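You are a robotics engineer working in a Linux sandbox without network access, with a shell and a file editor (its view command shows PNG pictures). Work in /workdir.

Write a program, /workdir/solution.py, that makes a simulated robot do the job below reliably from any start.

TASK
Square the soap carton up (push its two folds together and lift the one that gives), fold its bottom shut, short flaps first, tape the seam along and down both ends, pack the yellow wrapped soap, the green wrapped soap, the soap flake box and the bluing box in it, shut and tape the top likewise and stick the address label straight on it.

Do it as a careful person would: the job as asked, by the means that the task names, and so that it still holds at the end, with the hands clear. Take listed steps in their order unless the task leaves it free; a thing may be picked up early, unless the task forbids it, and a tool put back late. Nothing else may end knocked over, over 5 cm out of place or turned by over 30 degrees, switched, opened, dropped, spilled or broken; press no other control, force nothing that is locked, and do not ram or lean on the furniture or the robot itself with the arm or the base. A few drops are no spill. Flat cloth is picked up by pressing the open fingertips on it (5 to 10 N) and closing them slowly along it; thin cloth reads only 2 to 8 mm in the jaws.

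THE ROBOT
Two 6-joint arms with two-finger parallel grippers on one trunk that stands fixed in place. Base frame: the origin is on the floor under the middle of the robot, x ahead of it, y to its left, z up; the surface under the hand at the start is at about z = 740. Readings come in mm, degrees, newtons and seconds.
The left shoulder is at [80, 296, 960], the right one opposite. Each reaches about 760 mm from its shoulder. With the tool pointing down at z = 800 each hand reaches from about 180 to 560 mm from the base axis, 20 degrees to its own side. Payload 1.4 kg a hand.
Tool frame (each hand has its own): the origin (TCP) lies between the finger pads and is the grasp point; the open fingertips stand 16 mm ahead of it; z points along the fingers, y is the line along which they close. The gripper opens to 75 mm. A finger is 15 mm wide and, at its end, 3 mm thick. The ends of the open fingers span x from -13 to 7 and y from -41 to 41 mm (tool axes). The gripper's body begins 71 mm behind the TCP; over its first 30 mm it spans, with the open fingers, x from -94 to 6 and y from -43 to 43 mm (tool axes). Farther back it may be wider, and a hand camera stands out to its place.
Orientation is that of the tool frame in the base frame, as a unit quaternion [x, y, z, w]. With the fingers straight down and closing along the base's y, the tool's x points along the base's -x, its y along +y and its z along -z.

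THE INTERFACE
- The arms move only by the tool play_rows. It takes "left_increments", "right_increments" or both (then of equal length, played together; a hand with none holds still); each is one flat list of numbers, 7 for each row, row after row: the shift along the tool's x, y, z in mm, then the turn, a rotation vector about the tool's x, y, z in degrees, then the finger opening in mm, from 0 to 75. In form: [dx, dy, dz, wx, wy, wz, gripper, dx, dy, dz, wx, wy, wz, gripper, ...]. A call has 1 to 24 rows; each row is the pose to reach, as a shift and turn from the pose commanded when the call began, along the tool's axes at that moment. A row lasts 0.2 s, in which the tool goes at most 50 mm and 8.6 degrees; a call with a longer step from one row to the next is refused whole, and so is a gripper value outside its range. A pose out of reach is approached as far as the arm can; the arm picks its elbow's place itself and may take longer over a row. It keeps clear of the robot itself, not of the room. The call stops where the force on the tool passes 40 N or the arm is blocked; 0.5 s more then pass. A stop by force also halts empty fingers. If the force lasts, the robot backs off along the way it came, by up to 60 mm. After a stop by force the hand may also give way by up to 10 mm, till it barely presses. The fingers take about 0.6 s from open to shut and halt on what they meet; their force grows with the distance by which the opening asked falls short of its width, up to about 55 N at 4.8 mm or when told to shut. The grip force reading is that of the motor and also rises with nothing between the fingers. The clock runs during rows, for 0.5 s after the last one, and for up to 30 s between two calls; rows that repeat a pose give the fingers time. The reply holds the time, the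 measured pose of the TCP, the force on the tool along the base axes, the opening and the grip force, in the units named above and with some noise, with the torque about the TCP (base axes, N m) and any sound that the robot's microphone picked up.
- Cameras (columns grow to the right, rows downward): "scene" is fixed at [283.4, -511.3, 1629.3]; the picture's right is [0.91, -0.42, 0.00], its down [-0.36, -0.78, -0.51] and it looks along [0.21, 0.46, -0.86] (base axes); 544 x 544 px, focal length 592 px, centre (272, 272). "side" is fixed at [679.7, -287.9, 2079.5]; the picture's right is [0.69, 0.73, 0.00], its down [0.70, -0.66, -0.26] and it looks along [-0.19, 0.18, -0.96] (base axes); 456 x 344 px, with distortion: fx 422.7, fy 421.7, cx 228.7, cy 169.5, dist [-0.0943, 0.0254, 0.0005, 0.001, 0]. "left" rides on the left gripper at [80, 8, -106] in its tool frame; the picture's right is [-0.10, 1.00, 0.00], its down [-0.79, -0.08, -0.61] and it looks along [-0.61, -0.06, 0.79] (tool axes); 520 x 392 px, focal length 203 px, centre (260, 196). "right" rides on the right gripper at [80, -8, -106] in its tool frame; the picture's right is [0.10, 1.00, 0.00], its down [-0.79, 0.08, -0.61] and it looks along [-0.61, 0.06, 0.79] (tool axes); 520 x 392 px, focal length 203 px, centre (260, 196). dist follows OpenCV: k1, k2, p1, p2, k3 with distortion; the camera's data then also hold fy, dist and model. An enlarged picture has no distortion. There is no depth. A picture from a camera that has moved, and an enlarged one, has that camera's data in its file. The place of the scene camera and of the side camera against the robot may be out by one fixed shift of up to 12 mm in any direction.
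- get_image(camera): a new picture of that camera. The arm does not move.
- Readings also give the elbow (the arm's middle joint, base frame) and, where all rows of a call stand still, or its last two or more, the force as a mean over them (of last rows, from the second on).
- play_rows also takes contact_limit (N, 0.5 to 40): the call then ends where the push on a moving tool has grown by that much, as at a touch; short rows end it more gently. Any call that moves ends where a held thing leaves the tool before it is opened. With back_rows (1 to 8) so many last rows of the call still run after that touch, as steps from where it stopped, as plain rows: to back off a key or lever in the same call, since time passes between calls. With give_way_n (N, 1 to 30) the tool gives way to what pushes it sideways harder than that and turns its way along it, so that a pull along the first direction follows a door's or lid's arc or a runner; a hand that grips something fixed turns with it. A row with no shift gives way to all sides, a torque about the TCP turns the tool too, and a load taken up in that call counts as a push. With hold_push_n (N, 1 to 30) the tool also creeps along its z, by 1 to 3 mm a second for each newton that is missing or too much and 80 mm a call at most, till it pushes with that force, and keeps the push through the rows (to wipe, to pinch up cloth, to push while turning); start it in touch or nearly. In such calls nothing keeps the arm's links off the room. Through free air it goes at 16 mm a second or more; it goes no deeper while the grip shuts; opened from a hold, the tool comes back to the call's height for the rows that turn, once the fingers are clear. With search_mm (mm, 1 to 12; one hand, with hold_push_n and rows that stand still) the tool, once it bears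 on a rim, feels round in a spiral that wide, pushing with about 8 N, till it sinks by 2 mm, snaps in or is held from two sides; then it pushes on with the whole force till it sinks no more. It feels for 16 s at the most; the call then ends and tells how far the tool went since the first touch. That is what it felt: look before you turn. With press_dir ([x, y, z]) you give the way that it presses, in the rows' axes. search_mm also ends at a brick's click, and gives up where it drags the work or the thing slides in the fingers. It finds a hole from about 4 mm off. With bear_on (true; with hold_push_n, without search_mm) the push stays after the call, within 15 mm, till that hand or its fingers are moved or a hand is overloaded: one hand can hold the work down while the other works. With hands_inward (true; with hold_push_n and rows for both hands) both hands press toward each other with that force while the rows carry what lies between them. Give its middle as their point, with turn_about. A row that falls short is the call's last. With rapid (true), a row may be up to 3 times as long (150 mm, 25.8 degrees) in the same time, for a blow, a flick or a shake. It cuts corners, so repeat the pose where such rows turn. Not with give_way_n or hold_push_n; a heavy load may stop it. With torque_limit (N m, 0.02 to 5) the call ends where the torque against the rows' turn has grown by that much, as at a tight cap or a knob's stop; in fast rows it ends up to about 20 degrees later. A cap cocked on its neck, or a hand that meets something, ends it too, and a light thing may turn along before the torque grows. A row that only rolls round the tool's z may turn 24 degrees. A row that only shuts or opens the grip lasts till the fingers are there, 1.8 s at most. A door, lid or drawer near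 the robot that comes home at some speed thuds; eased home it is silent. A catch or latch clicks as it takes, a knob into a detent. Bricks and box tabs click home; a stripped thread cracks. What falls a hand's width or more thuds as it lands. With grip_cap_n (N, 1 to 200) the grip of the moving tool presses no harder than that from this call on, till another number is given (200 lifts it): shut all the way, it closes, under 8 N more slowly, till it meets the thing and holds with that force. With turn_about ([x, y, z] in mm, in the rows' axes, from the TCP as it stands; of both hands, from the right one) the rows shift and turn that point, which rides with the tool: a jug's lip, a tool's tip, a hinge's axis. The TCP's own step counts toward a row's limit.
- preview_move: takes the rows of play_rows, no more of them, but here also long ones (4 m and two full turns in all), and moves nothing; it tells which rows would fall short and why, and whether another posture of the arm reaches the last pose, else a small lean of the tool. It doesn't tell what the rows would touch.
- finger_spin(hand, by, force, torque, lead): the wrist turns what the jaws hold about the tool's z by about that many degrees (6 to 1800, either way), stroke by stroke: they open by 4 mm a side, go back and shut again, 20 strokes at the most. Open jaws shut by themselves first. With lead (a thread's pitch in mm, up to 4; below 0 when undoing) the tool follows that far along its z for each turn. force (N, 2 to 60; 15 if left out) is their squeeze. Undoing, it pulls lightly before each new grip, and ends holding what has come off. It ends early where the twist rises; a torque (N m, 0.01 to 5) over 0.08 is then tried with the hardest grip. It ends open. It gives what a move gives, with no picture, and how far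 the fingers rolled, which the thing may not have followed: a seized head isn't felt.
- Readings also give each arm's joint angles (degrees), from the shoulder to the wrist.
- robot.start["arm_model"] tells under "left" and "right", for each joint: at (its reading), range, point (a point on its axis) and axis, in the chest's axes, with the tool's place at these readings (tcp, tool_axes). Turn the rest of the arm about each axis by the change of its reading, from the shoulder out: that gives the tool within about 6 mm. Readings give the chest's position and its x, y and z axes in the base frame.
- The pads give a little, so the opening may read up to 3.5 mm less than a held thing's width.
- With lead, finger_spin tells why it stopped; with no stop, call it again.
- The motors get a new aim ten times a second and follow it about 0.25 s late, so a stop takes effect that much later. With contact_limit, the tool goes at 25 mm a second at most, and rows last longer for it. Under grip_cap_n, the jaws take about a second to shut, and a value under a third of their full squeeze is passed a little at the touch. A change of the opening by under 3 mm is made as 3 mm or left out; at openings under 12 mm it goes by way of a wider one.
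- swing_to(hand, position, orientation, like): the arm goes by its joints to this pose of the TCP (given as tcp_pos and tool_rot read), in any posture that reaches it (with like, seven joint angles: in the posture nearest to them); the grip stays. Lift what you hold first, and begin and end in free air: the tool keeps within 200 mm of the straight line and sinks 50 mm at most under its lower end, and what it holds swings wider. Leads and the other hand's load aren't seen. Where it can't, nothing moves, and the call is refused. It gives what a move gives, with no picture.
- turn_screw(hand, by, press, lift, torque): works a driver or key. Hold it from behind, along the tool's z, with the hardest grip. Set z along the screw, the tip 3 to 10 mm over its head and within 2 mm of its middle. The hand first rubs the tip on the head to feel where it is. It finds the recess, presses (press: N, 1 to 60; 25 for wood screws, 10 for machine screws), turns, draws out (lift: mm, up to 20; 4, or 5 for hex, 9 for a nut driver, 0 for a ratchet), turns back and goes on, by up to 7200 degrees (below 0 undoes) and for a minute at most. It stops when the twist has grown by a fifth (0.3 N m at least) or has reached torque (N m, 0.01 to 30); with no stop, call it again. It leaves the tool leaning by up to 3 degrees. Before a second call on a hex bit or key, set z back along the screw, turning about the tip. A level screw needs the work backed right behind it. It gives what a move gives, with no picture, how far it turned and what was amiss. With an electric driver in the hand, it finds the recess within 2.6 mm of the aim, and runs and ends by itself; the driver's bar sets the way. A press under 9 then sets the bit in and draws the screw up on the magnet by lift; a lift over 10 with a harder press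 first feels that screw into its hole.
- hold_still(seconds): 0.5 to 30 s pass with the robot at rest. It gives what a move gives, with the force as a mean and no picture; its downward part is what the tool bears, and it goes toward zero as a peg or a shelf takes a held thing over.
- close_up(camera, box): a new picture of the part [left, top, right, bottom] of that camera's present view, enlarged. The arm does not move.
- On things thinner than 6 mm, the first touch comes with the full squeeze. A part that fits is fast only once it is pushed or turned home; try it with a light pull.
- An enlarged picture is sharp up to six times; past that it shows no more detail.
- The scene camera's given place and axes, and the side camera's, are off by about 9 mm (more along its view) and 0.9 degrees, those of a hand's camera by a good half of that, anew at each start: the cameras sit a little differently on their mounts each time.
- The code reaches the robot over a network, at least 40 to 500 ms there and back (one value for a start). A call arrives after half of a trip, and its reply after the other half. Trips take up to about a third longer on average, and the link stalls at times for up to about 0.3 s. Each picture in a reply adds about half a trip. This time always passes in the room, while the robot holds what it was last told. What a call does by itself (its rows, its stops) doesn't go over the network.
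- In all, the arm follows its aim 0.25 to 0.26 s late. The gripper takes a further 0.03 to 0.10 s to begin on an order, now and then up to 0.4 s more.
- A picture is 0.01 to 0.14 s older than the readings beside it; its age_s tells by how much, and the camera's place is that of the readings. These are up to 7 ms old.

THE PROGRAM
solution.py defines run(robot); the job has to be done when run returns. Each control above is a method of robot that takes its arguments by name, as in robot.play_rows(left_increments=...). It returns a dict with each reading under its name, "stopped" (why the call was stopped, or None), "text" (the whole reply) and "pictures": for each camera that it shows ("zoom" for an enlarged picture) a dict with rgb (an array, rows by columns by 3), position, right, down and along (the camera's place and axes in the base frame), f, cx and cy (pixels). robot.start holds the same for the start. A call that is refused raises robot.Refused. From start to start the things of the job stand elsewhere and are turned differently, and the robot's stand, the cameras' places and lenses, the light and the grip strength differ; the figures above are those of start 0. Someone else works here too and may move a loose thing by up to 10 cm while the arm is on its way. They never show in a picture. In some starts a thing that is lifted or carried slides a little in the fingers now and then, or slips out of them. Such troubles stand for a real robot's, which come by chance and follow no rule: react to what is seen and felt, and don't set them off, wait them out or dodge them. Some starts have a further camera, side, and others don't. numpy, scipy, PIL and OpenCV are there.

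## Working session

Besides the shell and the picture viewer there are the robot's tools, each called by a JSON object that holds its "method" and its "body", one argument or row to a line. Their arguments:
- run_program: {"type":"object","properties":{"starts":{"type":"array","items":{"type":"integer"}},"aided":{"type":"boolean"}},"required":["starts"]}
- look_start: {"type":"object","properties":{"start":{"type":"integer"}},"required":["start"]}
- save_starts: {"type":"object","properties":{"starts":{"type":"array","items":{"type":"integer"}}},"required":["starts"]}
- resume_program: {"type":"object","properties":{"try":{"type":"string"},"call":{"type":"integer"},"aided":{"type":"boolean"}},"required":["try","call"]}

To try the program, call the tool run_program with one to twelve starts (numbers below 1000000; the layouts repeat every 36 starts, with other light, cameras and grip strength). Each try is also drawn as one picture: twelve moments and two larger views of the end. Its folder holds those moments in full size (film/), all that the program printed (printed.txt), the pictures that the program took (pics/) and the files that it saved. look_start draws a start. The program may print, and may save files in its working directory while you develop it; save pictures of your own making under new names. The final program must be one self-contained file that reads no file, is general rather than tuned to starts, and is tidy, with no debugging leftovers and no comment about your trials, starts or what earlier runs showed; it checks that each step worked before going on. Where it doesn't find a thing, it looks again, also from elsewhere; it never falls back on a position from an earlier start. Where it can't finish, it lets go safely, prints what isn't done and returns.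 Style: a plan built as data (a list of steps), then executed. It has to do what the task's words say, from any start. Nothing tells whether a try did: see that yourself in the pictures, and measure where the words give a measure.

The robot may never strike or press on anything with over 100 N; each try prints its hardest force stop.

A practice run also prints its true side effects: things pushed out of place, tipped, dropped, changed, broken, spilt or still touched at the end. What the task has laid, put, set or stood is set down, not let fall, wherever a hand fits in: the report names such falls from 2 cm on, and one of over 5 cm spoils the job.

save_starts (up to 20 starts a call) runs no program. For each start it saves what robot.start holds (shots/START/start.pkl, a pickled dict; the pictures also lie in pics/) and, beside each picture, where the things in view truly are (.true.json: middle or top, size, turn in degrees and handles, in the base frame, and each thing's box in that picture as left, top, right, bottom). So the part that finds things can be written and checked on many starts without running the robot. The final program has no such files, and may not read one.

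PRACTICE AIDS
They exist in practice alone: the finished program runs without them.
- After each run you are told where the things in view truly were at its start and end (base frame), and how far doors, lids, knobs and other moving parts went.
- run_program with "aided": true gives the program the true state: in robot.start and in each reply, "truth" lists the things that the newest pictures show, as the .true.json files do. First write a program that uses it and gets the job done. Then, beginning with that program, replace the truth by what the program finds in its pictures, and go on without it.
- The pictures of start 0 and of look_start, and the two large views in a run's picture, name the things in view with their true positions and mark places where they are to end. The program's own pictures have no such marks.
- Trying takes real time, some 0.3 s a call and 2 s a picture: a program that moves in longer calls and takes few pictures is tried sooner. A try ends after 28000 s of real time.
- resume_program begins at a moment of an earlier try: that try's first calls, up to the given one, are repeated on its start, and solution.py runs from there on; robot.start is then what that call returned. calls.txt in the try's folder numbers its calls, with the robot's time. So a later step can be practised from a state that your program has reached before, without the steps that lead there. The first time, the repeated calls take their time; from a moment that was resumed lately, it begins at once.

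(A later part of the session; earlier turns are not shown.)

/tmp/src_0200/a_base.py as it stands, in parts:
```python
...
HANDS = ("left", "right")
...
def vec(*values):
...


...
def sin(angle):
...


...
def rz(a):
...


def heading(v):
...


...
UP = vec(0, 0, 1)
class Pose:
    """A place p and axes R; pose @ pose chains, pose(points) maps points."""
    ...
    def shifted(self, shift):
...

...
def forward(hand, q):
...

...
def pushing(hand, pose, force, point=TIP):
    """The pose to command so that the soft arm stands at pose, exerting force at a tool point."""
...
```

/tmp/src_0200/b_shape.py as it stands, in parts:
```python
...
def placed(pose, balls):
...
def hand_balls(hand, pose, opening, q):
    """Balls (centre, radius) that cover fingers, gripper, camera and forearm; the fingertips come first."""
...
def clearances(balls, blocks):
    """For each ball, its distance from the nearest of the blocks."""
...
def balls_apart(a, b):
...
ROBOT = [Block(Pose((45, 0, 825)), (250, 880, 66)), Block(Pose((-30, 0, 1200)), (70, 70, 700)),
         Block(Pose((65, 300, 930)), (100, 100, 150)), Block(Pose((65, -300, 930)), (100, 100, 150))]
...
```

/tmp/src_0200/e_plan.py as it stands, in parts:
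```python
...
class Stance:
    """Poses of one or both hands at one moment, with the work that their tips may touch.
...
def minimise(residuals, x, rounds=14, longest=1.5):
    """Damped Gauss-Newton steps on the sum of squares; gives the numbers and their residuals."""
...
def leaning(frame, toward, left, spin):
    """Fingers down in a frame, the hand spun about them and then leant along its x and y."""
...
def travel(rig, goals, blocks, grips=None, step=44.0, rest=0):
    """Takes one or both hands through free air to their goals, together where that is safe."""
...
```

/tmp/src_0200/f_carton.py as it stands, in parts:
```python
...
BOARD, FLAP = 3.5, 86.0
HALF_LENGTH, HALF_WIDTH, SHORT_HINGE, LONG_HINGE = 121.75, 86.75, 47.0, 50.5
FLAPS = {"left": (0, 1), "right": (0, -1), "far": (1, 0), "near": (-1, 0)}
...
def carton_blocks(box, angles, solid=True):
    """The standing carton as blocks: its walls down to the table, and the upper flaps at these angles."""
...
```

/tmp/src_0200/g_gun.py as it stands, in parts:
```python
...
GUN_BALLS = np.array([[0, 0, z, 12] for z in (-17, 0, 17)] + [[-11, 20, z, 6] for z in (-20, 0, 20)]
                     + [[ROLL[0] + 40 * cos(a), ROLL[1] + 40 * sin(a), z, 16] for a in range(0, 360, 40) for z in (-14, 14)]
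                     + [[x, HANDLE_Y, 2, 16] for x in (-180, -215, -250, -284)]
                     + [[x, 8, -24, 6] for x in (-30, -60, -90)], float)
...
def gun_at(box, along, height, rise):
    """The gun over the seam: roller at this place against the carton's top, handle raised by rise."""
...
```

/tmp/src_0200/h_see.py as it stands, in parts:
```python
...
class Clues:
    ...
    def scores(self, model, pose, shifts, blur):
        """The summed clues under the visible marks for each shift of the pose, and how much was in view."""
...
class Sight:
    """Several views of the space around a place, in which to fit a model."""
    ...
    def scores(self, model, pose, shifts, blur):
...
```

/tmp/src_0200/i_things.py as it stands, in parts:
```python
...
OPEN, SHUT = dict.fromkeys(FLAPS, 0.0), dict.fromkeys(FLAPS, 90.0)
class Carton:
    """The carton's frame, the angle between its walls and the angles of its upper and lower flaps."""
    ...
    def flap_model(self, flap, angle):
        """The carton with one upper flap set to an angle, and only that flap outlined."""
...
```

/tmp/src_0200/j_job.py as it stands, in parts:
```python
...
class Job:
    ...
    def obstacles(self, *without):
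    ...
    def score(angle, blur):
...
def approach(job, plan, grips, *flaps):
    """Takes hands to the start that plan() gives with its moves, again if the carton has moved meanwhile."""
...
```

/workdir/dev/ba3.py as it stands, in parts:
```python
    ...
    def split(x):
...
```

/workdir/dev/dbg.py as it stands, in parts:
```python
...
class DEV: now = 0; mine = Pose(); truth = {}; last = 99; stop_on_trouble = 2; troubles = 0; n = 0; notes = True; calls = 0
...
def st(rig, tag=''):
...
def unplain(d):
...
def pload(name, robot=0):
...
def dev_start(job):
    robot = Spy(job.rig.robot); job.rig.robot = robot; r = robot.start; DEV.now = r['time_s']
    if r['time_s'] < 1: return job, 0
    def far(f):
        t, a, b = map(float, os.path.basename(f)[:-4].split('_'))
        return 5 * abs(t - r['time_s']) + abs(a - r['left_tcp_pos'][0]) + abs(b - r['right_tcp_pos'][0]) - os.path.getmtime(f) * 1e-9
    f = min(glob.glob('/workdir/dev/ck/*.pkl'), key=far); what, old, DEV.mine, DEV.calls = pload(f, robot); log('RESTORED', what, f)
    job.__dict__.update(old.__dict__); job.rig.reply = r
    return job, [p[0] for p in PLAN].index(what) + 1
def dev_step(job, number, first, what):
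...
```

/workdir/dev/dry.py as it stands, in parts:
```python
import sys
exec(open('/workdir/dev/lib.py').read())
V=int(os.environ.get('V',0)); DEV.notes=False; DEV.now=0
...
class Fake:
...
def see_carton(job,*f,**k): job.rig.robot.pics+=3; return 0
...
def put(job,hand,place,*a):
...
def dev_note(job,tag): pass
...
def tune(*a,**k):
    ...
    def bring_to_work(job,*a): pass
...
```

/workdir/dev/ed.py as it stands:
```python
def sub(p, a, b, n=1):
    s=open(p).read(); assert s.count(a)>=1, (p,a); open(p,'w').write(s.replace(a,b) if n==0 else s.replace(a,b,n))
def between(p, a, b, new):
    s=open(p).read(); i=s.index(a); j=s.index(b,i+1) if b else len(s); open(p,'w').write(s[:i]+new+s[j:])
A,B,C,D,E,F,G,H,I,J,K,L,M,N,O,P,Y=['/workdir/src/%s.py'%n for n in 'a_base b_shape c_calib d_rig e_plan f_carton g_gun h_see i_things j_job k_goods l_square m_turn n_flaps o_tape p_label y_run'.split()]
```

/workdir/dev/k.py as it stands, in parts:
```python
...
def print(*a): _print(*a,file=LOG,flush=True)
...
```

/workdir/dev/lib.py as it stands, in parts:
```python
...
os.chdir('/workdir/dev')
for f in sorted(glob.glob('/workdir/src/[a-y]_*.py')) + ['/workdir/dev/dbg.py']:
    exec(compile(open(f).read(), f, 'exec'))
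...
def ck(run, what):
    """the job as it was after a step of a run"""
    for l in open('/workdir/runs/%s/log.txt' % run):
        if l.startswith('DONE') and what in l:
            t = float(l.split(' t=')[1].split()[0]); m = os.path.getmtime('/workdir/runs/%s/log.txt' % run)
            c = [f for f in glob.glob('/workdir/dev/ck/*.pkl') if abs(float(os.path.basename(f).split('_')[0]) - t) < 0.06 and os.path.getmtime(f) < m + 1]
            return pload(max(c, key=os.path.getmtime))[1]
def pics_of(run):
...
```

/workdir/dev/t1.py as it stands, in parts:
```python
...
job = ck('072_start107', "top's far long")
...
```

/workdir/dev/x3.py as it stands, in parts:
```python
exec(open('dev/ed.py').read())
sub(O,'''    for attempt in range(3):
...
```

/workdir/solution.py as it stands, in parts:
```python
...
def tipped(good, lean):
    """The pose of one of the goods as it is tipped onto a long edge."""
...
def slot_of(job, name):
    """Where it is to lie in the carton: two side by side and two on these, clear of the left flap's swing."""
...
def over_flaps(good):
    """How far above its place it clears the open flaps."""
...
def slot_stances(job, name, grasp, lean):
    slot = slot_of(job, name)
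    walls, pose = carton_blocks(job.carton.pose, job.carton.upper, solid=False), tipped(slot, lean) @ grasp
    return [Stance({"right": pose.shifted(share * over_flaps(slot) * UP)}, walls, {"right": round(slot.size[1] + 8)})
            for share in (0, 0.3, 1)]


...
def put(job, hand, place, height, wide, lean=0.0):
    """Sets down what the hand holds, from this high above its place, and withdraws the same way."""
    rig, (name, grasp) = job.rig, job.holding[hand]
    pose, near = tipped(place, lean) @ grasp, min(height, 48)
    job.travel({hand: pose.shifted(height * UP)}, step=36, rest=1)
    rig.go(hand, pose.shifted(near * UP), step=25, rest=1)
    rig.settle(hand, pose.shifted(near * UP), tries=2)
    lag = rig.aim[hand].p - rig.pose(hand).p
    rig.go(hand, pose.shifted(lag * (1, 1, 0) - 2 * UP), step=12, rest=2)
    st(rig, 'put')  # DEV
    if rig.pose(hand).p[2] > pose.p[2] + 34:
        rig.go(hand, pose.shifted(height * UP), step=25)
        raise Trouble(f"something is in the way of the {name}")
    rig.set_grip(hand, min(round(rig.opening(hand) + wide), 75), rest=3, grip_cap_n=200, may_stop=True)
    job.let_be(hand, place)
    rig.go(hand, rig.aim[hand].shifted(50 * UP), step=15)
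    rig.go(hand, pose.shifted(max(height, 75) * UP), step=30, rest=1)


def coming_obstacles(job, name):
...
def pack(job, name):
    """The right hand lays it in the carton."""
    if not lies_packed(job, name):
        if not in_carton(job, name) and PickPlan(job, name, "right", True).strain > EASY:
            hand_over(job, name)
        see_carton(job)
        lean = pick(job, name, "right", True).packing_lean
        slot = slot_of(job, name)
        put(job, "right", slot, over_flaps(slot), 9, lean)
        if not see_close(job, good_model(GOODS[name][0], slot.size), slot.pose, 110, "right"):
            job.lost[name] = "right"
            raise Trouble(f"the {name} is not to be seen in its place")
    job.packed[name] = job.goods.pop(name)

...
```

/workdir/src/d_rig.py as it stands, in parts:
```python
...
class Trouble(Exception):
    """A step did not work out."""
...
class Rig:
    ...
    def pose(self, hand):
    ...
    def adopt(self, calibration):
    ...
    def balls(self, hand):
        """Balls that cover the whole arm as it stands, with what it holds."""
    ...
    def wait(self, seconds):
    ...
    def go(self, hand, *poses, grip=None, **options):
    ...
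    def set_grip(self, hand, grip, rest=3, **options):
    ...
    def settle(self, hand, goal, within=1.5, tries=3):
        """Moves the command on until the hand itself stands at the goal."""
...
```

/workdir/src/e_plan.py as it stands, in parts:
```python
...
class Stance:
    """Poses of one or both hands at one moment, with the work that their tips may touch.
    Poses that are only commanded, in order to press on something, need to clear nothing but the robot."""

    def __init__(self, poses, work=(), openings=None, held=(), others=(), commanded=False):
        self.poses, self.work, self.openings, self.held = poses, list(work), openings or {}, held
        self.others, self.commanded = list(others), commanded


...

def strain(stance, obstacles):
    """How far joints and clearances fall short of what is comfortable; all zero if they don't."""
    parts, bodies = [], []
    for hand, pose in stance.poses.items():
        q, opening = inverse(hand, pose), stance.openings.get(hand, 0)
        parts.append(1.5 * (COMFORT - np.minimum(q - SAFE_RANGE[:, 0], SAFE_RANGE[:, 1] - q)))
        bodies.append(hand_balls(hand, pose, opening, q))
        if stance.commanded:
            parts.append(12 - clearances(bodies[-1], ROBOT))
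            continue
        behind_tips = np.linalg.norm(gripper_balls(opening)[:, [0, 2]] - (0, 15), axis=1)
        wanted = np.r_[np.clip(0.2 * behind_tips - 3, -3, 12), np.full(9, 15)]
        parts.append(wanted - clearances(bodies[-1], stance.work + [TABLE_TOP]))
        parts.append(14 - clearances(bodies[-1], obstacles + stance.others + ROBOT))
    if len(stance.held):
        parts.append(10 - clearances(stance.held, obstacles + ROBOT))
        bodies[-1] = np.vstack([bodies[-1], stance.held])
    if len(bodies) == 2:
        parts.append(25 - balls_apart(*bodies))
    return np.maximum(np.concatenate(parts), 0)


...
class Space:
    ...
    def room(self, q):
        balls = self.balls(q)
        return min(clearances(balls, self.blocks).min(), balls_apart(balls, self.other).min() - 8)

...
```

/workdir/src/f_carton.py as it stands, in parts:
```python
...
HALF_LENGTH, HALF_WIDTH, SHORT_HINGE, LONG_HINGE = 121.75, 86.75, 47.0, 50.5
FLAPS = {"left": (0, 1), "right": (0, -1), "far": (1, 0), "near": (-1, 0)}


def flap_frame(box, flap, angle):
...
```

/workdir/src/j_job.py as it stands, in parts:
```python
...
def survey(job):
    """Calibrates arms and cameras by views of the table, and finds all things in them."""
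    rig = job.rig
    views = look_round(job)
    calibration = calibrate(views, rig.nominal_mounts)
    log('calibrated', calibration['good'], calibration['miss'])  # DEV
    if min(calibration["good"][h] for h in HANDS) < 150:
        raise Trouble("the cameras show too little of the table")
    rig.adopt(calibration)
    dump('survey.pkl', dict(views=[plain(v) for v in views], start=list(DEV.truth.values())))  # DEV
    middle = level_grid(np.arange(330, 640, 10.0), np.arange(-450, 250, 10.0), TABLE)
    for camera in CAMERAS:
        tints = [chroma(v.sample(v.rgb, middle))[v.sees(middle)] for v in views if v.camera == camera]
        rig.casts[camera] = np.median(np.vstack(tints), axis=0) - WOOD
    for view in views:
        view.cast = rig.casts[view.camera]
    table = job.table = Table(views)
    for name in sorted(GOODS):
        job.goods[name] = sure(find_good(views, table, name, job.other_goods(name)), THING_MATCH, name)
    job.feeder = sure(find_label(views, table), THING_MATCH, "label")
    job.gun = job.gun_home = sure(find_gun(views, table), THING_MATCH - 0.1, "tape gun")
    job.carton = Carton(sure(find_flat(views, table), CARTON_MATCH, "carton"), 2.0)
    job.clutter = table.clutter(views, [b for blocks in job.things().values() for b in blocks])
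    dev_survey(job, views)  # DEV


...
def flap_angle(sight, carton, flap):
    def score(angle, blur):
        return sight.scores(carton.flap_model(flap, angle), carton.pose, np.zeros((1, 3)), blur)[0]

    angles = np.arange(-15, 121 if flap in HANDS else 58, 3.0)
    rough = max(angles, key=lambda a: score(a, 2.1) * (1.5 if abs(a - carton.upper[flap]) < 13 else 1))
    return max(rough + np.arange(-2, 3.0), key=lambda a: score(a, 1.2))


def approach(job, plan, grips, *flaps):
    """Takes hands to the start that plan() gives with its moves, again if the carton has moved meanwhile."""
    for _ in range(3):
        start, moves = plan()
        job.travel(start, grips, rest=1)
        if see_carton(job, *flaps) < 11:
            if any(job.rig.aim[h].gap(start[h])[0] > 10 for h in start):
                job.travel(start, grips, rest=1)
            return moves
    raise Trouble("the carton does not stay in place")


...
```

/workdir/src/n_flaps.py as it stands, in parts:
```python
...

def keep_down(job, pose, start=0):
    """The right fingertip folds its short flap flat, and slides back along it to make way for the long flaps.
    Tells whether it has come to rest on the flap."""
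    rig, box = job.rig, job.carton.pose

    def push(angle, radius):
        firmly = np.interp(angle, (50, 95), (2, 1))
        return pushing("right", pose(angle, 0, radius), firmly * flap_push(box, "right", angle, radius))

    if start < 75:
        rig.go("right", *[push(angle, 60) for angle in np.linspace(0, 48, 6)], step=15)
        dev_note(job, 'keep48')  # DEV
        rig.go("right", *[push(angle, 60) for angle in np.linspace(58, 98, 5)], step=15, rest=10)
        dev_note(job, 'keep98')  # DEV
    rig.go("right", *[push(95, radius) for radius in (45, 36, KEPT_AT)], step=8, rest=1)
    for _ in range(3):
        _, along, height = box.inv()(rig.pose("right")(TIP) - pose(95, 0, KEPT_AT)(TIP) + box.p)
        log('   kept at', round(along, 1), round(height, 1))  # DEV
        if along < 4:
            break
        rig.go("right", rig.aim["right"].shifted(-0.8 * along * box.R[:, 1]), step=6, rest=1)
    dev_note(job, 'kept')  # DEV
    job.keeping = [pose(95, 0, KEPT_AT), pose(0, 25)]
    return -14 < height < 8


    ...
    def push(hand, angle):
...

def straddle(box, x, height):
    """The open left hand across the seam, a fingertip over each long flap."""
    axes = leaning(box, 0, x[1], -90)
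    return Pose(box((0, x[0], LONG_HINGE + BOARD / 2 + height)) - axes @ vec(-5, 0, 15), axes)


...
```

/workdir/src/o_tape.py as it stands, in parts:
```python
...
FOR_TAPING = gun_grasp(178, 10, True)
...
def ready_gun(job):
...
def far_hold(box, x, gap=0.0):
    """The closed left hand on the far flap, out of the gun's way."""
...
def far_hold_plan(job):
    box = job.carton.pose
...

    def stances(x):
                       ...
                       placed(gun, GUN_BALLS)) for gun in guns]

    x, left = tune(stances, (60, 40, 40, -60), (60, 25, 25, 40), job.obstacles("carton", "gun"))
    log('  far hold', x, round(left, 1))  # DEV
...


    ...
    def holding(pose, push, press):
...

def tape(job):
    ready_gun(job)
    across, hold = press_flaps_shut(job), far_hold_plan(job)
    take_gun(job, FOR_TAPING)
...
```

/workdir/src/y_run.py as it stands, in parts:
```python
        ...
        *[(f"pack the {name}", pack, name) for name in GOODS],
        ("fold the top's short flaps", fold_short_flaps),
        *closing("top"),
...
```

```bash
cd /workdir && cat > /tmp/e2.py <<'EOF'
exec(open('dev/ed.py').read())
sub(N,'def keep_down(job, pose, start=0):','def keep_down(job, pose):')
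sub(N,'''    if start < 75:
        rig.go("right", *[push(angle, 60) for angle in np.linspace(0, 48, 6)], step=15)
        dev_note(job, 'keep48')  # DEV
        rig.go("right", *[push(angle, 60) for angle in np.linspace(58, 98, 5)], step=15, rest=10)
        dev_note(job, 'keep98')  # DEV
''','''    rig.go("right", *[push(angle, 60) for angle in np.linspace(0, 48, 6)], step=15)
    rig.go("right", *[push(angle, 60) for angle in np.linspace(58, 98, 5)], step=15, rest=10)
''')
# B
between(N,'def straddle(',None,'''def straddle(box, x, height, aside=0.0):
    """The open left hand across the seam, a fingertip over each long flap."""
    axes = leaning(box, 0, x[1], -90)
    return Pose(box((aside, x[0], LONG_HINGE + BOARD / 2 + height)) - axes @ vec(-5, 0, 15), axes)


def press_flaps_shut(job):
    """Presses both long flaps flat with the left hand and keeps them so; gives that hand's pose.
    If they gape wider than the fingers span, the steeper one is first pressed down alone."""
    rig, ajar = job.rig, [flap for flap in LONG_FLAPS if job.carton.upper[flap] < 80]

    def plan():
        box = job.carton.pose

        def stances(x):
            return [Stance({"left": straddle(box, x, 85)}, openings={"left": 75}),
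                    Stance({"left": straddle(box, x, 0)}, carton_blocks(box, SHUT), {"left": 55})]

        x = tune(stances, (80, 38), (5, 10), job.obstacles("carton"))[0]
        return {"left": straddle(box, x, 90)}, functools.partial(straddle, box, x)

    def gape(flap):
        return HALF_WIDTH + 1.5 - FLAP * sin(min(job.carton.upper[flap], 55))

    def press(first, last, force, grip):
        rig.go("left", across(86, first), step=15, rest=1)
        rig.settle("left", across(86, first), tries=1)
        lag = (rig.aim["left"].p - rig.pose("left").p) * (1, 1, 0)
        rig.go("left", across(55, first).shifted(lag), pushing("left", across(30, first), -4 * UP), step=15, rest=1)
        rig.go("left", pushing("left", across(0, last), -force * UP), grip=grip, step=10, rest=3)

    across = approach(job, plan, {"left": 75}, *ajar)
    for flap in sorted(ajar, key=gape, reverse=True):
        if gape("far") + gape("near") > 64:
            aside = FLAPS[flap][0] * (gape(flap) - 23)
            press(aside, aside, 7, 75)
            rig.wait(2)
            dev_note(job, 'alone')  # DEV
            rig.go("left", across(10, aside), across(90, aside), step=20)
            job.carton.upper[flap] = 50.0
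    press((gape("far") - gape("near")) / 2, 0, 12, 55)
    dev_note(job, 'pressed')  # DEV
    if rig.pose("left").p[2] > across(12).p[2]:
        raise Trouble("the long flaps do not go down")
    before, job.carton.upper, job.pressing = job.carton.upper, dict(SHUT), True
    see_carton(job)
    job.mishaps = [Carton(job.carton.pose, 90, before, job.carton.lower)] * bool(ajar)
    return across(0)
''')
sub(F,'''FLAPS = {"left": (0, 1), "right": (0, -1), "far": (1, 0), "near": (-1, 0)}
''','''FLAPS = {"left": (0, 1), "right": (0, -1), "far": (1, 0), "near": (-1, 0)}
LONG_FLAPS = ("far", "near")
''')
# G
between(K,'''    pose, near = tipped(place, lean) @ grasp, min(height, 48)''','''    rig.set_grip(hand, min(round''','''    pose, near = tipped(place, lean) @ grasp, min(height, 48)

    def lower(goal, slack, step, rest):
        rig.go(hand, goal, step=step, rest=rest)
        if rig.pose(hand).p[2] > goal.p[2] + slack:
            rig.go(hand, pose.shifted(height * UP), step=25)
            raise Trouble(f"something is in the way of the {name}")

    job.travel({hand: pose.shifted(height * UP)}, step=36, rest=1)
    for above in sorted({max(height - 55, near), near}, reverse=True):
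        lower(pose.shifted(above * UP), 18, 25, 1)
    rig.settle(hand, pose.shifted(near * UP), tries=2)
    lag = rig.aim[hand].p - rig.pose(hand).p
    lower(pose.shifted(lag * (1, 1, 0) - 2 * UP), 36, 12, 2)
    st(rig, 'put')  # DEV
''')
sub(K,'''    """The right hand lays it in the carton."""
''','''    """The right hand lays it in the carton."""
    def over_slot():
        slot = slot_of(job, name)
        return {"right": (tipped(slot, lean) @ job.holding["right"][1]).shifted(over_flaps(slot) * UP)}, slot

''')
sub(K,'''        slot = slot_of(job, name)
        put(job, "right", slot''','''        slot = approach(job, over_slot, {})
        put(job, "right", slot''')
# I
sub(E,'''    Poses that are only commanded, in order to press on something, need to clear nothing but the robot."""

''','''    Poses that are only commanded, in order to press on something, need to clear nothing but the robot."""

    offsets = dict.fromkeys(HANDS, np.zeros(6))

''')
sub(E,'''def strain(stance, obstacles):''','''def own_clearances(hand, q, opening, balls):
    """Clearances to the robot's body: as they are, or as the robot reckons them by its readings if that is less."""
    room, read = clearances(balls, ROBOT), q - Stance.offsets[hand]
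    if room.min() > 50:
        return room
    return np.minimum(room, 5 + clearances(hand_balls(hand, forward(hand, read), opening, read), ROBOT))


def strain(stance, obstacles):''')
sub(E,'''        if stance.commanded:
            parts.append(12 - clearances(bodies[-1], ROBOT))
            continue
''','''        parts.append(14 - own_clearances(hand, q, opening, bodies[-1]))
        if stance.commanded:
            continue
''')
sub(E,'''clearances(bodies[-1], obstacles + stance.others + ROBOT))''','''clearances(bodies[-1], obstacles + stance.others + ROBOT[:1]))''')
sub(J,'''    rig.adopt(calibration)
''','''    rig.adopt(calibration)
    Stance.offsets = rig.offsets
''')
sub('dev/dbg.py','job.rig.reply = r\n','job.rig.reply = r; Stance.offsets = job.rig.offsets\n')
sub('dev/lib.py','''            return pload(max(c, key=os.path.getmtime))[1]''','''            job = pload(max(c, key=os.path.getmtime))[1]; Stance.offsets = job.rig.offsets
            return job''')
EOF
python3 /tmp/e2.py; cat dev/dry.py
```

```text
import sys
exec(open('/workdir/dev/lib.py').read())
V=int(os.environ.get('V',0)); DEV.notes=False; DEV.now=0
_log=log
def log(*a):
    if V: _log(*a)
def where(): return '/'.join('%s:%d'%(f.name,f.lineno) for f in traceback.extract_stack() if f.filename[-14:-3].count('_') and f.filename.startswith('/workdir/src') and 'd_rig' not in f.filename)[-34:]
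class Fake:
    class Refused(Exception): pass
    def __init__(s):
        s.P={'left':Pose((317,235,1004),DOWN),'right':Pose((271,-17,958),DOWN)}; s.g={h:75. for h in HANDS}; s.t=0; s.job=None; s.pics=0; s.bad={}
        s.start=s.reply(); s.start['pictures']={'scene':dict(rgb=np.zeros((8,8,3),np.uint8),f=1,cx=1,cy=1,position=(0,0,0),right=(1,0,0),down=(0,1,0),along=(0,0,1))}
    def reply(s):
        r=dict(time_s=s.t,stopped=None,text='heard: rip\n' if s.job and s.job.holding.get('right',(0,))[0]=='gun' else '',pictures={})
        if r['text'] and 'rip' in s.job.rig.heard and s.job.rig.aim['right'].p[2]>1 and getattr(s,'cut',0): r['text']='heard: snap'
        for h in HANDS:
            r[h+'_tcp_pos']=s.P[h].p; r[h+'_tool_rot']=Rotation.from_matrix(s.P[h].R).as_quat(); r[h+'_ft_force']=(0,0,0); r[h+'_joint angles']=[0]*7
            o=s.g[h]
            if o==0 and s.job:
                j=s.job; p=s.P[h].p
                if h in j.holding: n=j.holding[h][0]; o=21.8 if n=='gun' else .4 if n=='label' else GOODS[n][1][1]
                elif any(np.linalg.norm(g.pose.p-p)<40 for g in j.goods.values()): o=min(j.goods.values(),key=lambda g:np.linalg.norm(g.pose.p-p)).size[1]
                elif np.linalg.norm(j.gun((-205,30,0))-p)<50: o=21.8
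                elif s.what.endswith('long flap'): o=2.6
                elif 'label' in s.what: o=.4
            r[h+'_opening']=o
        return r
    def flag(s,k,v):
        if k.startswith('limit') and v>-2 or k=='arms' and ('label' in s.what and v>-8 or v>4) or k=='l~robot' and v>-9 or k=='strain fold_long_flap' and v>-10.5: return
        s.bad[k]=min(s.bad.get(k,99),round(v))
    def play_rows(s,**k):
        rows={h:np.reshape(k[h+'_increments'],(-1,7)) for h in HANDS if h+'_increments' in k}; P0=dict(s.P); j=s.job
        for i in range(len(next(iter(rows.values())))):
            for h,r in rows.items():
                P=P0[h]@Pose(r[i,:3],turn(r[i,3:6])); a,b=s.P[h].gap(P); assert a<50.01 and b<8.61,(a,b); s.P[h]=P; s.g[h]=r[i,6]
            s.t+=.2
            if not j.carton: continue
            B={}
            for h in HANDS:
                P=j.rig.to_true(h,s.P[h]); q=inverse(h,P); B[h]=np.vstack([hand_balls(h,P,round(s.g[h]),q),placed(P,j.rig.held[h])])
                if h in rows:
                    room=j.rig.room(h,s.P[h])
                    if room<1: s.flag('limit %s J%d'%(h[0],1+np.minimum(q-SAFE_RANGE[:,0],SAFE_RANGE[:,1]-q).argmin()),room)
                    for n,bl in dict(j.things(),clutter=j.clutter,robot=ROBOT).items():
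                        if n=='carton': continue
                        c=clearances(B[h],bl)
                        if c.min()<3 and not (c.argmin()<len(FINGER_BALLS)*2 and (n[:6] in s.what or n=='gun' and 'tape' in s.what or n=='feeder' and 'label' in s.what or n in GOODS and (s.what in ('make room','bring the goods within reach') or s.what.startswith('pack')))): s.flag('%s~%s'%(h[0],n[:7])+('(%d)@%s'%(c.argmin()-2*len(FINGER_BALLS),where()) if V else ''),c.min())
            d=balls_apart(B['left'],B['right']).min()
            if d<10: s.flag('arms',d)
        s.t+=1.0; return s.reply()
    def hold_still(s,seconds): s.t+=seconds; return s.reply()
def survey_stub(job):
    job.__dict__.update(pload('dev/jobs/%d.pkl'%LAYOUT)); 
    for h in HANDS: job.rig.robot.P[h]=forward(h,SURVEY[h][-1])
    job.rig.reply=job.rig.robot.reply()
    for h in HANDS: job.rig.told[h]=job.rig.read(h); job.rig.aim[h]=job.rig.pose(h); job.rig.led[h]=inverse(h,job.rig.aim[h])
def teleport(job):
    for h in HANDS: job.rig.robot.P[h]=REST[h]
    job.rig.reply=job.rig.robot.reply()
    for h in HANDS: job.rig.told[h]=job.rig.read(h); job.rig.aim[h]=job.rig.pose(h); job.rig.led[h]=inverse(h,job.rig.aim[h])
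def see_carton(job,*f,**k): job.rig.robot.pics+=3; return 0
def see_close(job,model,guess,size,hand): job.rig.robot.pics+=2; return guess

def tape_shows(job): return True
_loosen=slide_plan
def slide_plan(job,name):
    p=_loosen(job,name); out.append('     slide %s %s %s'%(name[:5],job.goods[name].pose.p[:2].round(),p and (p[0],p[2][:2].round().tolist()))); return p
_put=put
def put(job,hand,place,*a):
    if hand=='left': MOVES.append(job.holding[hand][0][0]+('' if robot.what.startswith('pack') else '*'))
    _put(job,hand,place,*a)
def check_stub(job): stand_back(job)
def dev_gun(job,tag): job.rig.robot.cut=tag=='bottom'
def dev_note(job,tag): pass
_tune=tune
def tune(*a,**k):
    x,left=_tune(*a,**k); who=sys._getframe(1).f_code.co_qualname.split('.')[0]
    if left>6 and who not in ('PickPlan','slide_plan'): robot.flag('strain '+who,-left)
    return x,left
if os.environ.get('OFF'):
    _carry=carry; OFF=[float(v) for v in os.environ['OFF'].split(',')]
    def carry(job,*a):
        _carry(job,*a); P=job.carton.pose; job.carton.pose=Pose(P.p+(OFF[0],OFF[1],0),rz(OFF[2])@P.R)
    def bring_to_work(job,*a): pass
def slide(rig,hand,press,shift):
    rig.go(hand,press.shifted(14*UP),press,press.shifted(shift),press.shifted(shift+45*UP)); return shift
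for LAYOUT in [int(a) for a in sys.argv[1:]] or sorted(int(os.path.basename(f)[:-4]) for f in glob.glob('dev/jobs/*.pkl')):
    robot=Fake(); job=robot.job=Job(robot); out=[]; MOVES=[]; c0=time.process_time()
    for what,step,*args in PLAN[:int(os.environ.get("N",99))]:
        if os.environ.get('Q') and step not in (survey,make_room,draw_near,gather_goods,pack):
            if step==turn_upright: job.carton=at_work(job,SHUT); robot.what='x'; [setattr(robot,'job',None), None]; teleport(job); robot.job=job
            continue
        robot.what=what; robot.bad={}; t0=robot.t; c1=time.process_time(); log('---',what)
        try: {survey:survey_stub,check_label:check_stub}.get(step,step)(job,*args)
        except Trouble as e: pdump('dev/dry%d.pkl'%LAYOUT,job,robot); out.append('   TROUBLE %s: %s %s'%(what,e,[f.name for f in traceback.extract_tb(e.__traceback__)][1:])); break
        finally:
            if robot.bad: out.append('   %s: %s'%(what,robot.bad))
        log('    t %.0f cpu %.1f'%(robot.t-t0,time.process_time()-c1))
    print('layout',LAYOUT,'sim %.0f s, %d pics, cpu %.0f'%(robot.t,robot.pics,time.process_time()-c0),*MOVES,*['\n'+o for o in out],flush=True)
```

```bash
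cd /workdir && export OMP_NUM_THREADS=1 OPENBLAS_NUM_THREADS=1 && cat > /tmp/e3.py <<'EOF'
exec(open('dev/ed.py').read())
sub(E,'obstacles + stance.others + ROBOT[:1]))','obstacles + stance.others))')
sub(E,'''        return min(clearances(balls, self.blocks).min(), balls_apart(balls, self.other).min() - 8)''',
'''        own = own_clearances(self.hand, q, self.opening, balls[:len(balls) - len(self.held)])
        return min(clearances(balls, self.blocks).min(), own.min(), balls_apart(balls, self.other).min() - 8)''')
sub(Y,'''        ("fold the top's short flaps", fold_short_flaps),''','''        ("set the packed carton in its place", bring_to_work, 40, 8),
        ("fold the top's short flaps", fold_short_flaps),''')
sub(O,'''def tape(job):
    ready_gun(job)''','''def tape(job):
    bring_to_work(job, 42, 9)
    ready_gun(job)''')
sub('dev/dry.py',"elif s.what.endswith('long flap'): o=2.6","elif s.what.endswith('long flap'): o=2.6\n                elif s.what.endswith('short flaps'): o=7.5")
EOF
python3 /tmp/e3.py; cat > /tmp/t1.py <<'EOF'
exec(open('/workdir/dev/lib.py').read())
job=ck('074_start133',"fold the bottom's near")
_l=log
def log(*a): pass
base=job.carton.pose
import time
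for dx,dy,yaw in [(0,0,None),(0,0,35),(25,0,30),(-25,0,30),(0,25,30),(0,-25,30),(25,20,40),(-25,-25,40),(35,0,27),(-35,0,27),(0,38,27),(0,-38,27),(30,-20,43)]:
    if yaw is None: box=base
    else: box=Pose((*(job.work.p[:2]+(dx,dy)),base.p[2]),rz(yaw))
    guns=[gun_at(box,*place) for place in ((40,12,85),(123,12,46),(136,-56,42),(165,-30,46))]
    def stances(x):
        return [Stance({"left": far_hold(box, x), "right": gun @ FOR_TAPING}, carton_blocks(box, SHUT), {"right": 22}, placed(gun, GUN_BALLS)) for gun in guns]
    res=[]
    for st0 in [(60,40,40,-60),(20,45,30,-50),(110,45,45,-70),(60,55,20,-30),(60,25,55,-95)]:
        usual,leeway=np.array((60,40,40,-60.)),np.array((60,25,25,40.))
        def residuals(x): return np.concatenate([2*x]+[strain(s,job.obstacles("carton","gun")) for s in stances(usual+leeway*x)])
        x,left=minimise(residuals,(np.array(st0)-usual)/leeway)
        res.append('%4.0f %s'%(left[4:].max(),np.round(usual+leeway*x).astype(int)))
    print(box.p[:2].round(),round(heading(box.R[:,0])),*res)
EOF
python3 /tmp/t1.py
```

```text
[ 442. -180.] 31   45 [209  17  20   9]   26 [198  31  18  49]    0 [ 72  46  50 -53]    3 [244  45  28  52]    1 [ 68  31  52 -69]
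[ 440. -185.] 35    0 [ 63  39  43 -59]    0 [75 28 25 34]    0 [ 85  43  43 -65]   38 [239  54  18  64]    0 [ 65  38  43 -60]
[ 465. -185.] 30    1 [181  26  29  43]    2 [117  48  53 -39]   56 [200  14  30 -84]    7 [ 23  62  68 -77]    0 [107  25  52 -71]
[ 415. -185.] 30    0 [ 76  37  53 -55]    7 [136  37  22  46]    0 [ 79  41  53 -57]    5 [194  37  22  47]    0 [ 61  30  51 -85]
[ 440. -160.] 30    3 [176  50  44 -32]    2 [172  55  49 -47]    2 [164  54  49 -46]    1 [166  26  30  45]    0 [ 65  30  58 -67]
[ 440. -210.] 30    0 [ 68  36  50 -47]    8 [290  57  37  54]    0 [ 68  36  50 -60]   54 [315  55  25  76]    0 [ 60  39  52 -61]
[ 465. -165.] 40    0 [ 61  40  41 -60]   40 [290  46  16  29]    0 [ 69  41  41 -62]   44 [240  63  19  62]    0 [ 60  39  41 -63]
[ 415. -210.] 40    0 [ 60  40  40 -60]    1 [117  35  18  13]    0 [ 61  40  40 -60]    1 [119  35  16  29]    0 [ 60  40  40 -61]
[ 475. -185.] 27    4 [138  43  57 -37]    8 [265  36  38  50]    2 [129  43  56 -27]   13 [270  30  38  27]    3 [131  45  59 -49]
[ 405. -185.] 27    1 [128  54  48 -48]    9 [235  40  27  30]    2 [105  56  48 -38]   47 [24 75 50 35]    0 [ 67  31  54 -82]
[ 440. -147.] 27   14 [248  54  53 -27]   35 [  88   57   46 -165]    1 [179  37  63 -35]   14 [246  54  53 -29]    1 [131  30  58 -61]
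[ 440. -223.] 27   49 [253  24  22  46]    5 [275  48  38  47]    0 [ 85  27  57 -66]    4 [234  31  30  43]    0 [ 83  37  54 -61]
[ 470. -205.] 43    0 [ 63  39  42 -59]    4 [145  33  20  27]    0 [ 70  41  41 -62]    7 [240  62  22  40]    0 [ 60  37  43 -66]
```

```bash
cd /workdir && export OMP_NUM_THREADS=1 OPENBLAS_NUM_THREADS=1 && python3 - <<'EOF'
exec(open('dev/ed.py').read())
sub(O,'''tune(stances, (60, 40, 40, -60), (60, 25, 25, 40), job.obstacles("carton", "gun"))''','''tune(stances, (62, 36, 46, -62), (40, 25, 25, 40), job.obstacles("carton", "gun"), [(60, 25, 55, -95), (110, 45, 45, -70)])''')
EOF
cat > /tmp/t2.py <<'EOF'
exec(open('/workdir/dev/lib.py').read())
import re
for run in sorted(glob.glob('runs/07[34]_start*')):
    lines=open(run+'/log.txt').read().split('\n')
    for i,l in enumerate(lines):
        if 'pressed r' in l:
            l2=next(x for x in lines[i:] if '_carton m=' in x)
            name=l2.split()[0]; d=pload(run+'/'+name+'.pkl')
            views=[unplain(v) for v in d['views']]; seen=d['seen']
            sight=Sight(views, seen.pose.p, 266, d['obstacles'])
            out=[]
            for flap in LONG_FLAPS:
                sc=lambda a,b=2.1: sight.scores(seen.flap_model(flap,a), seen.pose, np.zeros((1,3)), b)[0]
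                A=np.arange(15,58,3.); S=[sc(a) for a in A]
                out.append('%s shut %.2f ajar %.2f@%d'%(flap,sc(90),max(S),A[np.argmax(S)]))
            print(run[-3:],name[:5],l2.split()[1],l2.split()[2],*out,re.findall(r'\{.*\}',l2)[-1:] if 0 else {k:v for k,v in eval((re.findall(r'\{[^{]*\}',l2) or ['{}'])[-1]).items() if k[0] in 'fb'})
EOF
python3 /tmp/t2.py
```

```text
109 v0434 m=0.29 slr far shut 81.91 ajar 34.33@48 near shut 71.62 ajar 25.14@39 {'bb': 90, 'fb': 91}
109 v1037 m=0.20 slr far shut 64.52 ajar 14.73@57 near shut 58.38 ajar 27.18@15 {'bb': 90, 'bt': 90, 'ft': 90}
109 v1180 m=0.25 slr far shut 27.06 ajar 12.48@57 near shut 27.23 ajar 36.72@57 {'bb': 90, 'bt': 90, 'fb': 90, 'ft': 90}
117 v0412 m=0.23 slr far shut 51.77 ajar 43.59@51 near shut 59.54 ajar 24.50@36 {'bb': 90, 'fb': 91}
117 v1013 m=0.16 slr far shut 57.04 ajar 12.08@48 near shut 57.02 ajar 21.95@39 {'bt': 90, 'fb': 90, 'ft': 90}
118 v0416 m=0.25 slr far shut 96.63 ajar 34.26@42 near shut 86.67 ajar 58.31@15 {'bb': 90, 'fb': 91, 'ft': 1}
118 v0973 m=0.21 slr far shut 86.84 ajar 12.60@57 near shut 58.65 ajar 24.99@21 {'bt': 90, 'fb': 90, 'ft': 90}
119 v0425 m=0.21 slr far shut 44.83 ajar 24.69@21 near shut 36.16 ajar 8.18@57 {'bb': 90, 'fb': 91}
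119 v1026 m=0.20 slr far shut 51.90 ajar 17.79@54 near shut 39.24 ajar 6.76@42 {'bt': 90, 'fb': 90, 'ft': 89}
119 v1211 m=0.18 slr far shut 30.93 ajar 20.21@24 near shut 27.14 ajar 6.95@57 {'bb': 90, 'bt': 90, 'fb': 90, 'ft': 90}
119 v1365 m=0.18 slr far shut 33.78 ajar 20.28@24 near shut 27.25 ajar 8.40@48 {'bb': 90, 'bt': 90, 'fb': 90, 'ft': 90}
120 v0446 m=0.34 slr far shut 57.64 ajar 34.77@48 near shut 73.54 ajar 52.47@36 {'bb': 90, 'fb': 91}
120 v0993 m=0.20 slr far shut 40.86 ajar 11.47@45 near shut 49.94 ajar 15.24@30 {'bb': 90, 'bt': 90, 'ft': 90}
121 v0377 m=0.24 slr far shut 89.82 ajar 27.89@27 near shut 66.62 ajar 57.58@48 {'bb': 90, 'fb': 91, 'ft': 1}
121 v0983 m=0.16 slr far shut 31.93 ajar 10.91@51 near shut 43.27 ajar 5.45@57 {'bt': 90, 'fb': 90, 'ft': 90}
122 v0456 m=0.21 slr far shut 81.68 ajar 20.89@27 near shut 62.38 ajar 55.89@54 {'bb': 89, 'fb': 91, 'ft': 2}
122 v1020 m=0.19 slr far shut 81.24 ajar 20.83@27 near shut 67.97 ajar 48.98@54 {'bb': 90, 'bt': 90, 'fb': 90, 'ft': 90}
123 v0356 m=0.29 slr far shut 71.66 ajar 11.00@21 near shut 43.34 ajar 8.02@57 {'bb': 90, 'fb': 91}
123 v0847 m=0.30 slr far shut 53.87 ajar 12.66@54 near shut 42.75 ajar 11.26@15 {'bt': 90, 'fb': 90, 'ft': 90}
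124 v0321 m=0.26 slr far shut 52.37 ajar 46.37@54 near shut 37.40 ajar 22.62@30 {'bb': 90, 'fb': 91}
124 v0836 m=0.36 slr far shut 61.66 ajar 26.04@51 near shut 89.07 ajar 39.01@36 {'bt': 90, 'fb': 90, 'ft': 90}
124 v0954 m=0.29 slr far shut 42.77 ajar 19.56@51 near shut 48.56 ajar 37.70@15 {'bb': 90, 'bt': 90, 'fb': 90, 'ft': 90}
124 v1024 m=0.30 slr far shut 43.15 ajar 19.61@51 near shut 52.15 ajar 36.45@24 {'bb': 90, 'bt': 90, 'fb': 90, 'ft': 90}
125 v0388 m=0.23 slr far shut 57.33 ajar 10.74@15 near shut 30.18 ajar 5.59@51 {'bb': 90, 'fb': 91}
125 v0955 m=0.33 slr far shut 71.62 ajar 33.57@57 near shut 37.62 ajar 9.47@57 {'bb': 90, 'bt': 90, 'ft': 90}
126 v0337 m=0.23 slr far shut 48.19 ajar 13.07@51 near shut 47.99 ajar 8.96@57 {'bb': 90, 'fb': 90}
126 v0831 m=0.29 slr far shut 54.56 ajar 20.02@57 near shut 47.98 ajar 3.83@45 {'bt': 90, 'fb': 90, 'ft': 90}
127 v0519 m=0.17 slr far shut 13.52 ajar 5.21@51 near shut 39.14 ajar 12.44@57 {'bb': 89, 'fb': 91}
127 v0686 m=0.18 slr far shut 9.71 ajar 57.12@48 near shut 15.77 ajar 58.01@54 {'bb': 52, 'fb': 54}
127 v0714 m=0.16 slr far shut 7.28 ajar 46.94@48 near shut 12.04 ajar 43.29@54 {'bb': 52, 'fb': 54}
127 v0770 m=0.14 slr far shut 7.71 ajar 42.12@48 near shut 15.85 ajar 52.49@54 {'bb': 52, 'fb': 54}
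128 v0449 m=0.29 slr far shut 90.68 ajar 37.18@42 near shut 72.94 ajar 35.38@18 {'bb': 90, 'fb': 91}
128 v0578 m=0.24 slr far shut 10.12 ajar 29.49@54 near shut 22.81 ajar 110.50@51 {'bb': 53, 'fb': 54, 'ft': 1}
128 v0601 m=0.24 slr far shut 13.71 ajar 54.00@51 near shut 25.20 ajar 112.17@51 {'bb': 53, 'fb': 54}
128 v0624 m=0.27 slr far shut 11.68 ajar 60.39@51 near shut 24.38 ajar 113.06@51 {'bb': 53, 'fb': 54}
129 v0585 m=0.20 slr far shut 32.58 ajar 16.61@36 near shut 31.57 ajar 7.49@51 {'bb': 91, 'fb': 91}
129 v1465 m=0.22 slr far shut 12.55 ajar 10.13@54 near shut -3.28 ajar 14.27@48 {'bb': 90, 'bt': 90, 'fb': 90, 'ft': 89}
130 v0396 m=0.15 slr far shut 23.79 ajar 12.13@45 near shut 36.89 ajar 21.47@15 {'bb': 90, 'bt': 1, 'fb': 91}
130 v1028 m=0.25 slr far shut 68.37 ajar 10.63@33 near shut 57.94 ajar 39.62@21 {'bt': 90, 'fb': 90, 'ft': 90}
131 v0453 m=0.30 slr far shut 43.25 ajar 31.64@48 near shut 44.92 ajar 35.67@36 {'bb': 90, 'fb': 91}
132 v0370 m=0.30 slr far shut 91.54 ajar 48.05@51 near shut 58.01 ajar 23.80@36 {'bb': 90, 'fb': 91}
133 v0350 m=0.26 slr far shut 35.81 ajar 15.24@42 near shut 36.59 ajar 10.80@57 {'bb': 90, 'fb': 91}
133 v0882 m=0.35 slr far shut 56.92 ajar 16.30@57 near shut 40.30 ajar 23.84@57 {'bt': 90, 'fb': 90, 'ft': 89}
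134 v0379 m=0.24 slr far shut 39.18 ajar 10.20@57 near shut 21.64 ajar 20.45@18 {'bb': 91, 'fb': 91}
134 v0493 m=0.27 slr far shut 36.42 ajar 10.70@30 near shut 25.73 ajar 13.39@15 {'bb': 91, 'fb': 91, 'ft': 1}
134 v1041 m=0.25 slr far shut 7.74 ajar 24.27@33 near shut 17.59 ajar 12.21@21 {'bb': 90, 'bt': 89, 'ft': 37}
134 v1168 m=0.24 slr far shut 20.52 ajar 42.34@33 near shut 21.47 ajar 42.03@15 {'bb': 90, 'bt': 83, 'fb': 90, 'ft': 34}
134 v1291 m=0.27 slr far shut 23.65 ajar 46.27@33 near shut 34.06 ajar 37.16@18 {'bb': 90, 'bt': 84, 'fb': 90, 'ft': 36}
134 v1407 m=0.25 slr far shut 22.34 ajar 47.38@33 near shut 31.30 ajar 43.22@18 {'bb': 90, 'bt': 83, 'fb': 90, 'ft': 35}
```

```bash
cd /workdir && export OMP_NUM_THREADS=1 OPENBLAS_NUM_THREADS=1 && python3 - <<'EOF'
exec(open('dev/ed.py').read())
between(J,'''    angles = np.arange(-15, 121''','''def approach''','''    shut = flap in LONG_FLAPS and carton.upper[flap] == 90
    angles = np.arange(21 if shut else -15, 58 if flap in LONG_FLAPS else 121, 3.0)
    rough = max(angles, key=lambda a: score(a, 2.1) * (1.5 if abs(a - carton.upper[flap]) < 13 else 1))
    if shut and score(rough, 2.1) < max(20, 8 + 1.6 * score(90, 2.1)):
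        return 90.0
    return max(rough + np.arange(-2, 3.0), key=lambda a: score(a, 1.2))


''')
sub(N,'''    for flap in sorted(ajar, key=gape, reverse=True):''','''    steep = [flap for flap in ajar if job.carton.upper[flap] < 46]
    for flap in sorted(steep, key=gape, reverse=True):''')
between(N,'''    before, job.carton.upper, job.pressing''',None,'''    unpressed, job.pressing = job.carton, True
    job.carton = Carton(unpressed.pose, 90, SHUT, unpressed.lower)
    see_carton(job, *steep)
    if job.carton.upper != SHUT:
        job.carton = unpressed
        raise Trouble("a long flap has escaped the fingers")
    job.mishaps = [unpressed] * bool(ajar)
    return across(0)
''')
EOF
(python3 dev/dry.py 0 27 28 30 2>&1 | cut -c1-230) & (python3 dev/dry.py 24 31 32 33 2>&1 | cut -c1-230); wait
```

```text
layout 0 sim 1020 s, 145 pics, cpu 64 s* y g s b 
   make room: {'l~feeder': 1} 
   turn it bottom up: {'l~robot': -17} 
   fold the top's near long flap: {'strain fold_long_flap': -11} 
   stick the label on: {'l~feeder': -44}
layout 27 sim 950 s, 145 pics, cpu 56 s* g b 
     slide bluin [472. 116.] ('left', [-21.0, -21.0]) 
   fold the top's near long flap: {'strain fold_long_flap': -11} 
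   stick the label on: {'l~feeder': -44}
layout 28 sim 974 s, 143 pics, cpu 49 s* g s b 
   square the carton up: {'r~gun': -5} 
   fold the top's near long flap: {'strain fold_long_flap': -11} 
   stick the label on: {'l~feeder': -43}
layout 30 sim 1007 s, 137 pics, cpu 55 y* s* g s b 
   square the carton up: {'r~gun': -2} 
   turn it upright: {'l~robot': -19} 
   fold the top's near long flap: {'strain fold_long_flap': -15, 'l~robot': -16} 
   stick the label on: {'strain label_plan': -10, 'l~feeder': -37}
layout 24 sim 1021 s, 149 pics, cpu 72 y* y g s b 
     slide bluin [631. 233.] ('left', [-72.0, 19.0]) 
   fold the top's near long flap: {'strain fold_long_flap': -11} 
   stick the label on: {'strain label_plan': -10, 'l~feeder': -41}
layout 31 sim 982 s, 143 pics, cpu 59 y* g s b 
   fold the top's near long flap: {'strain fold_long_flap': -11} 
   stick the label on: {'l~feeder': -48}
layout 32 sim 1028 s, 145 pics, cpu 53 y* s* y g b 
   make room: {'l~feeder': 3} 
   turn it bottom up: {'l~robot': -12} 
   fold the top's near long flap: {'strain fold_long_flap': -11} 
   stick the label on: {'l~feeder': -42}
layout 33 sim 1093 s, 149 pics, cpu 63 y* s* b* y g s b 
   stick the label on: {'strain label_plan': -14, 'l~feeder': -43}
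```

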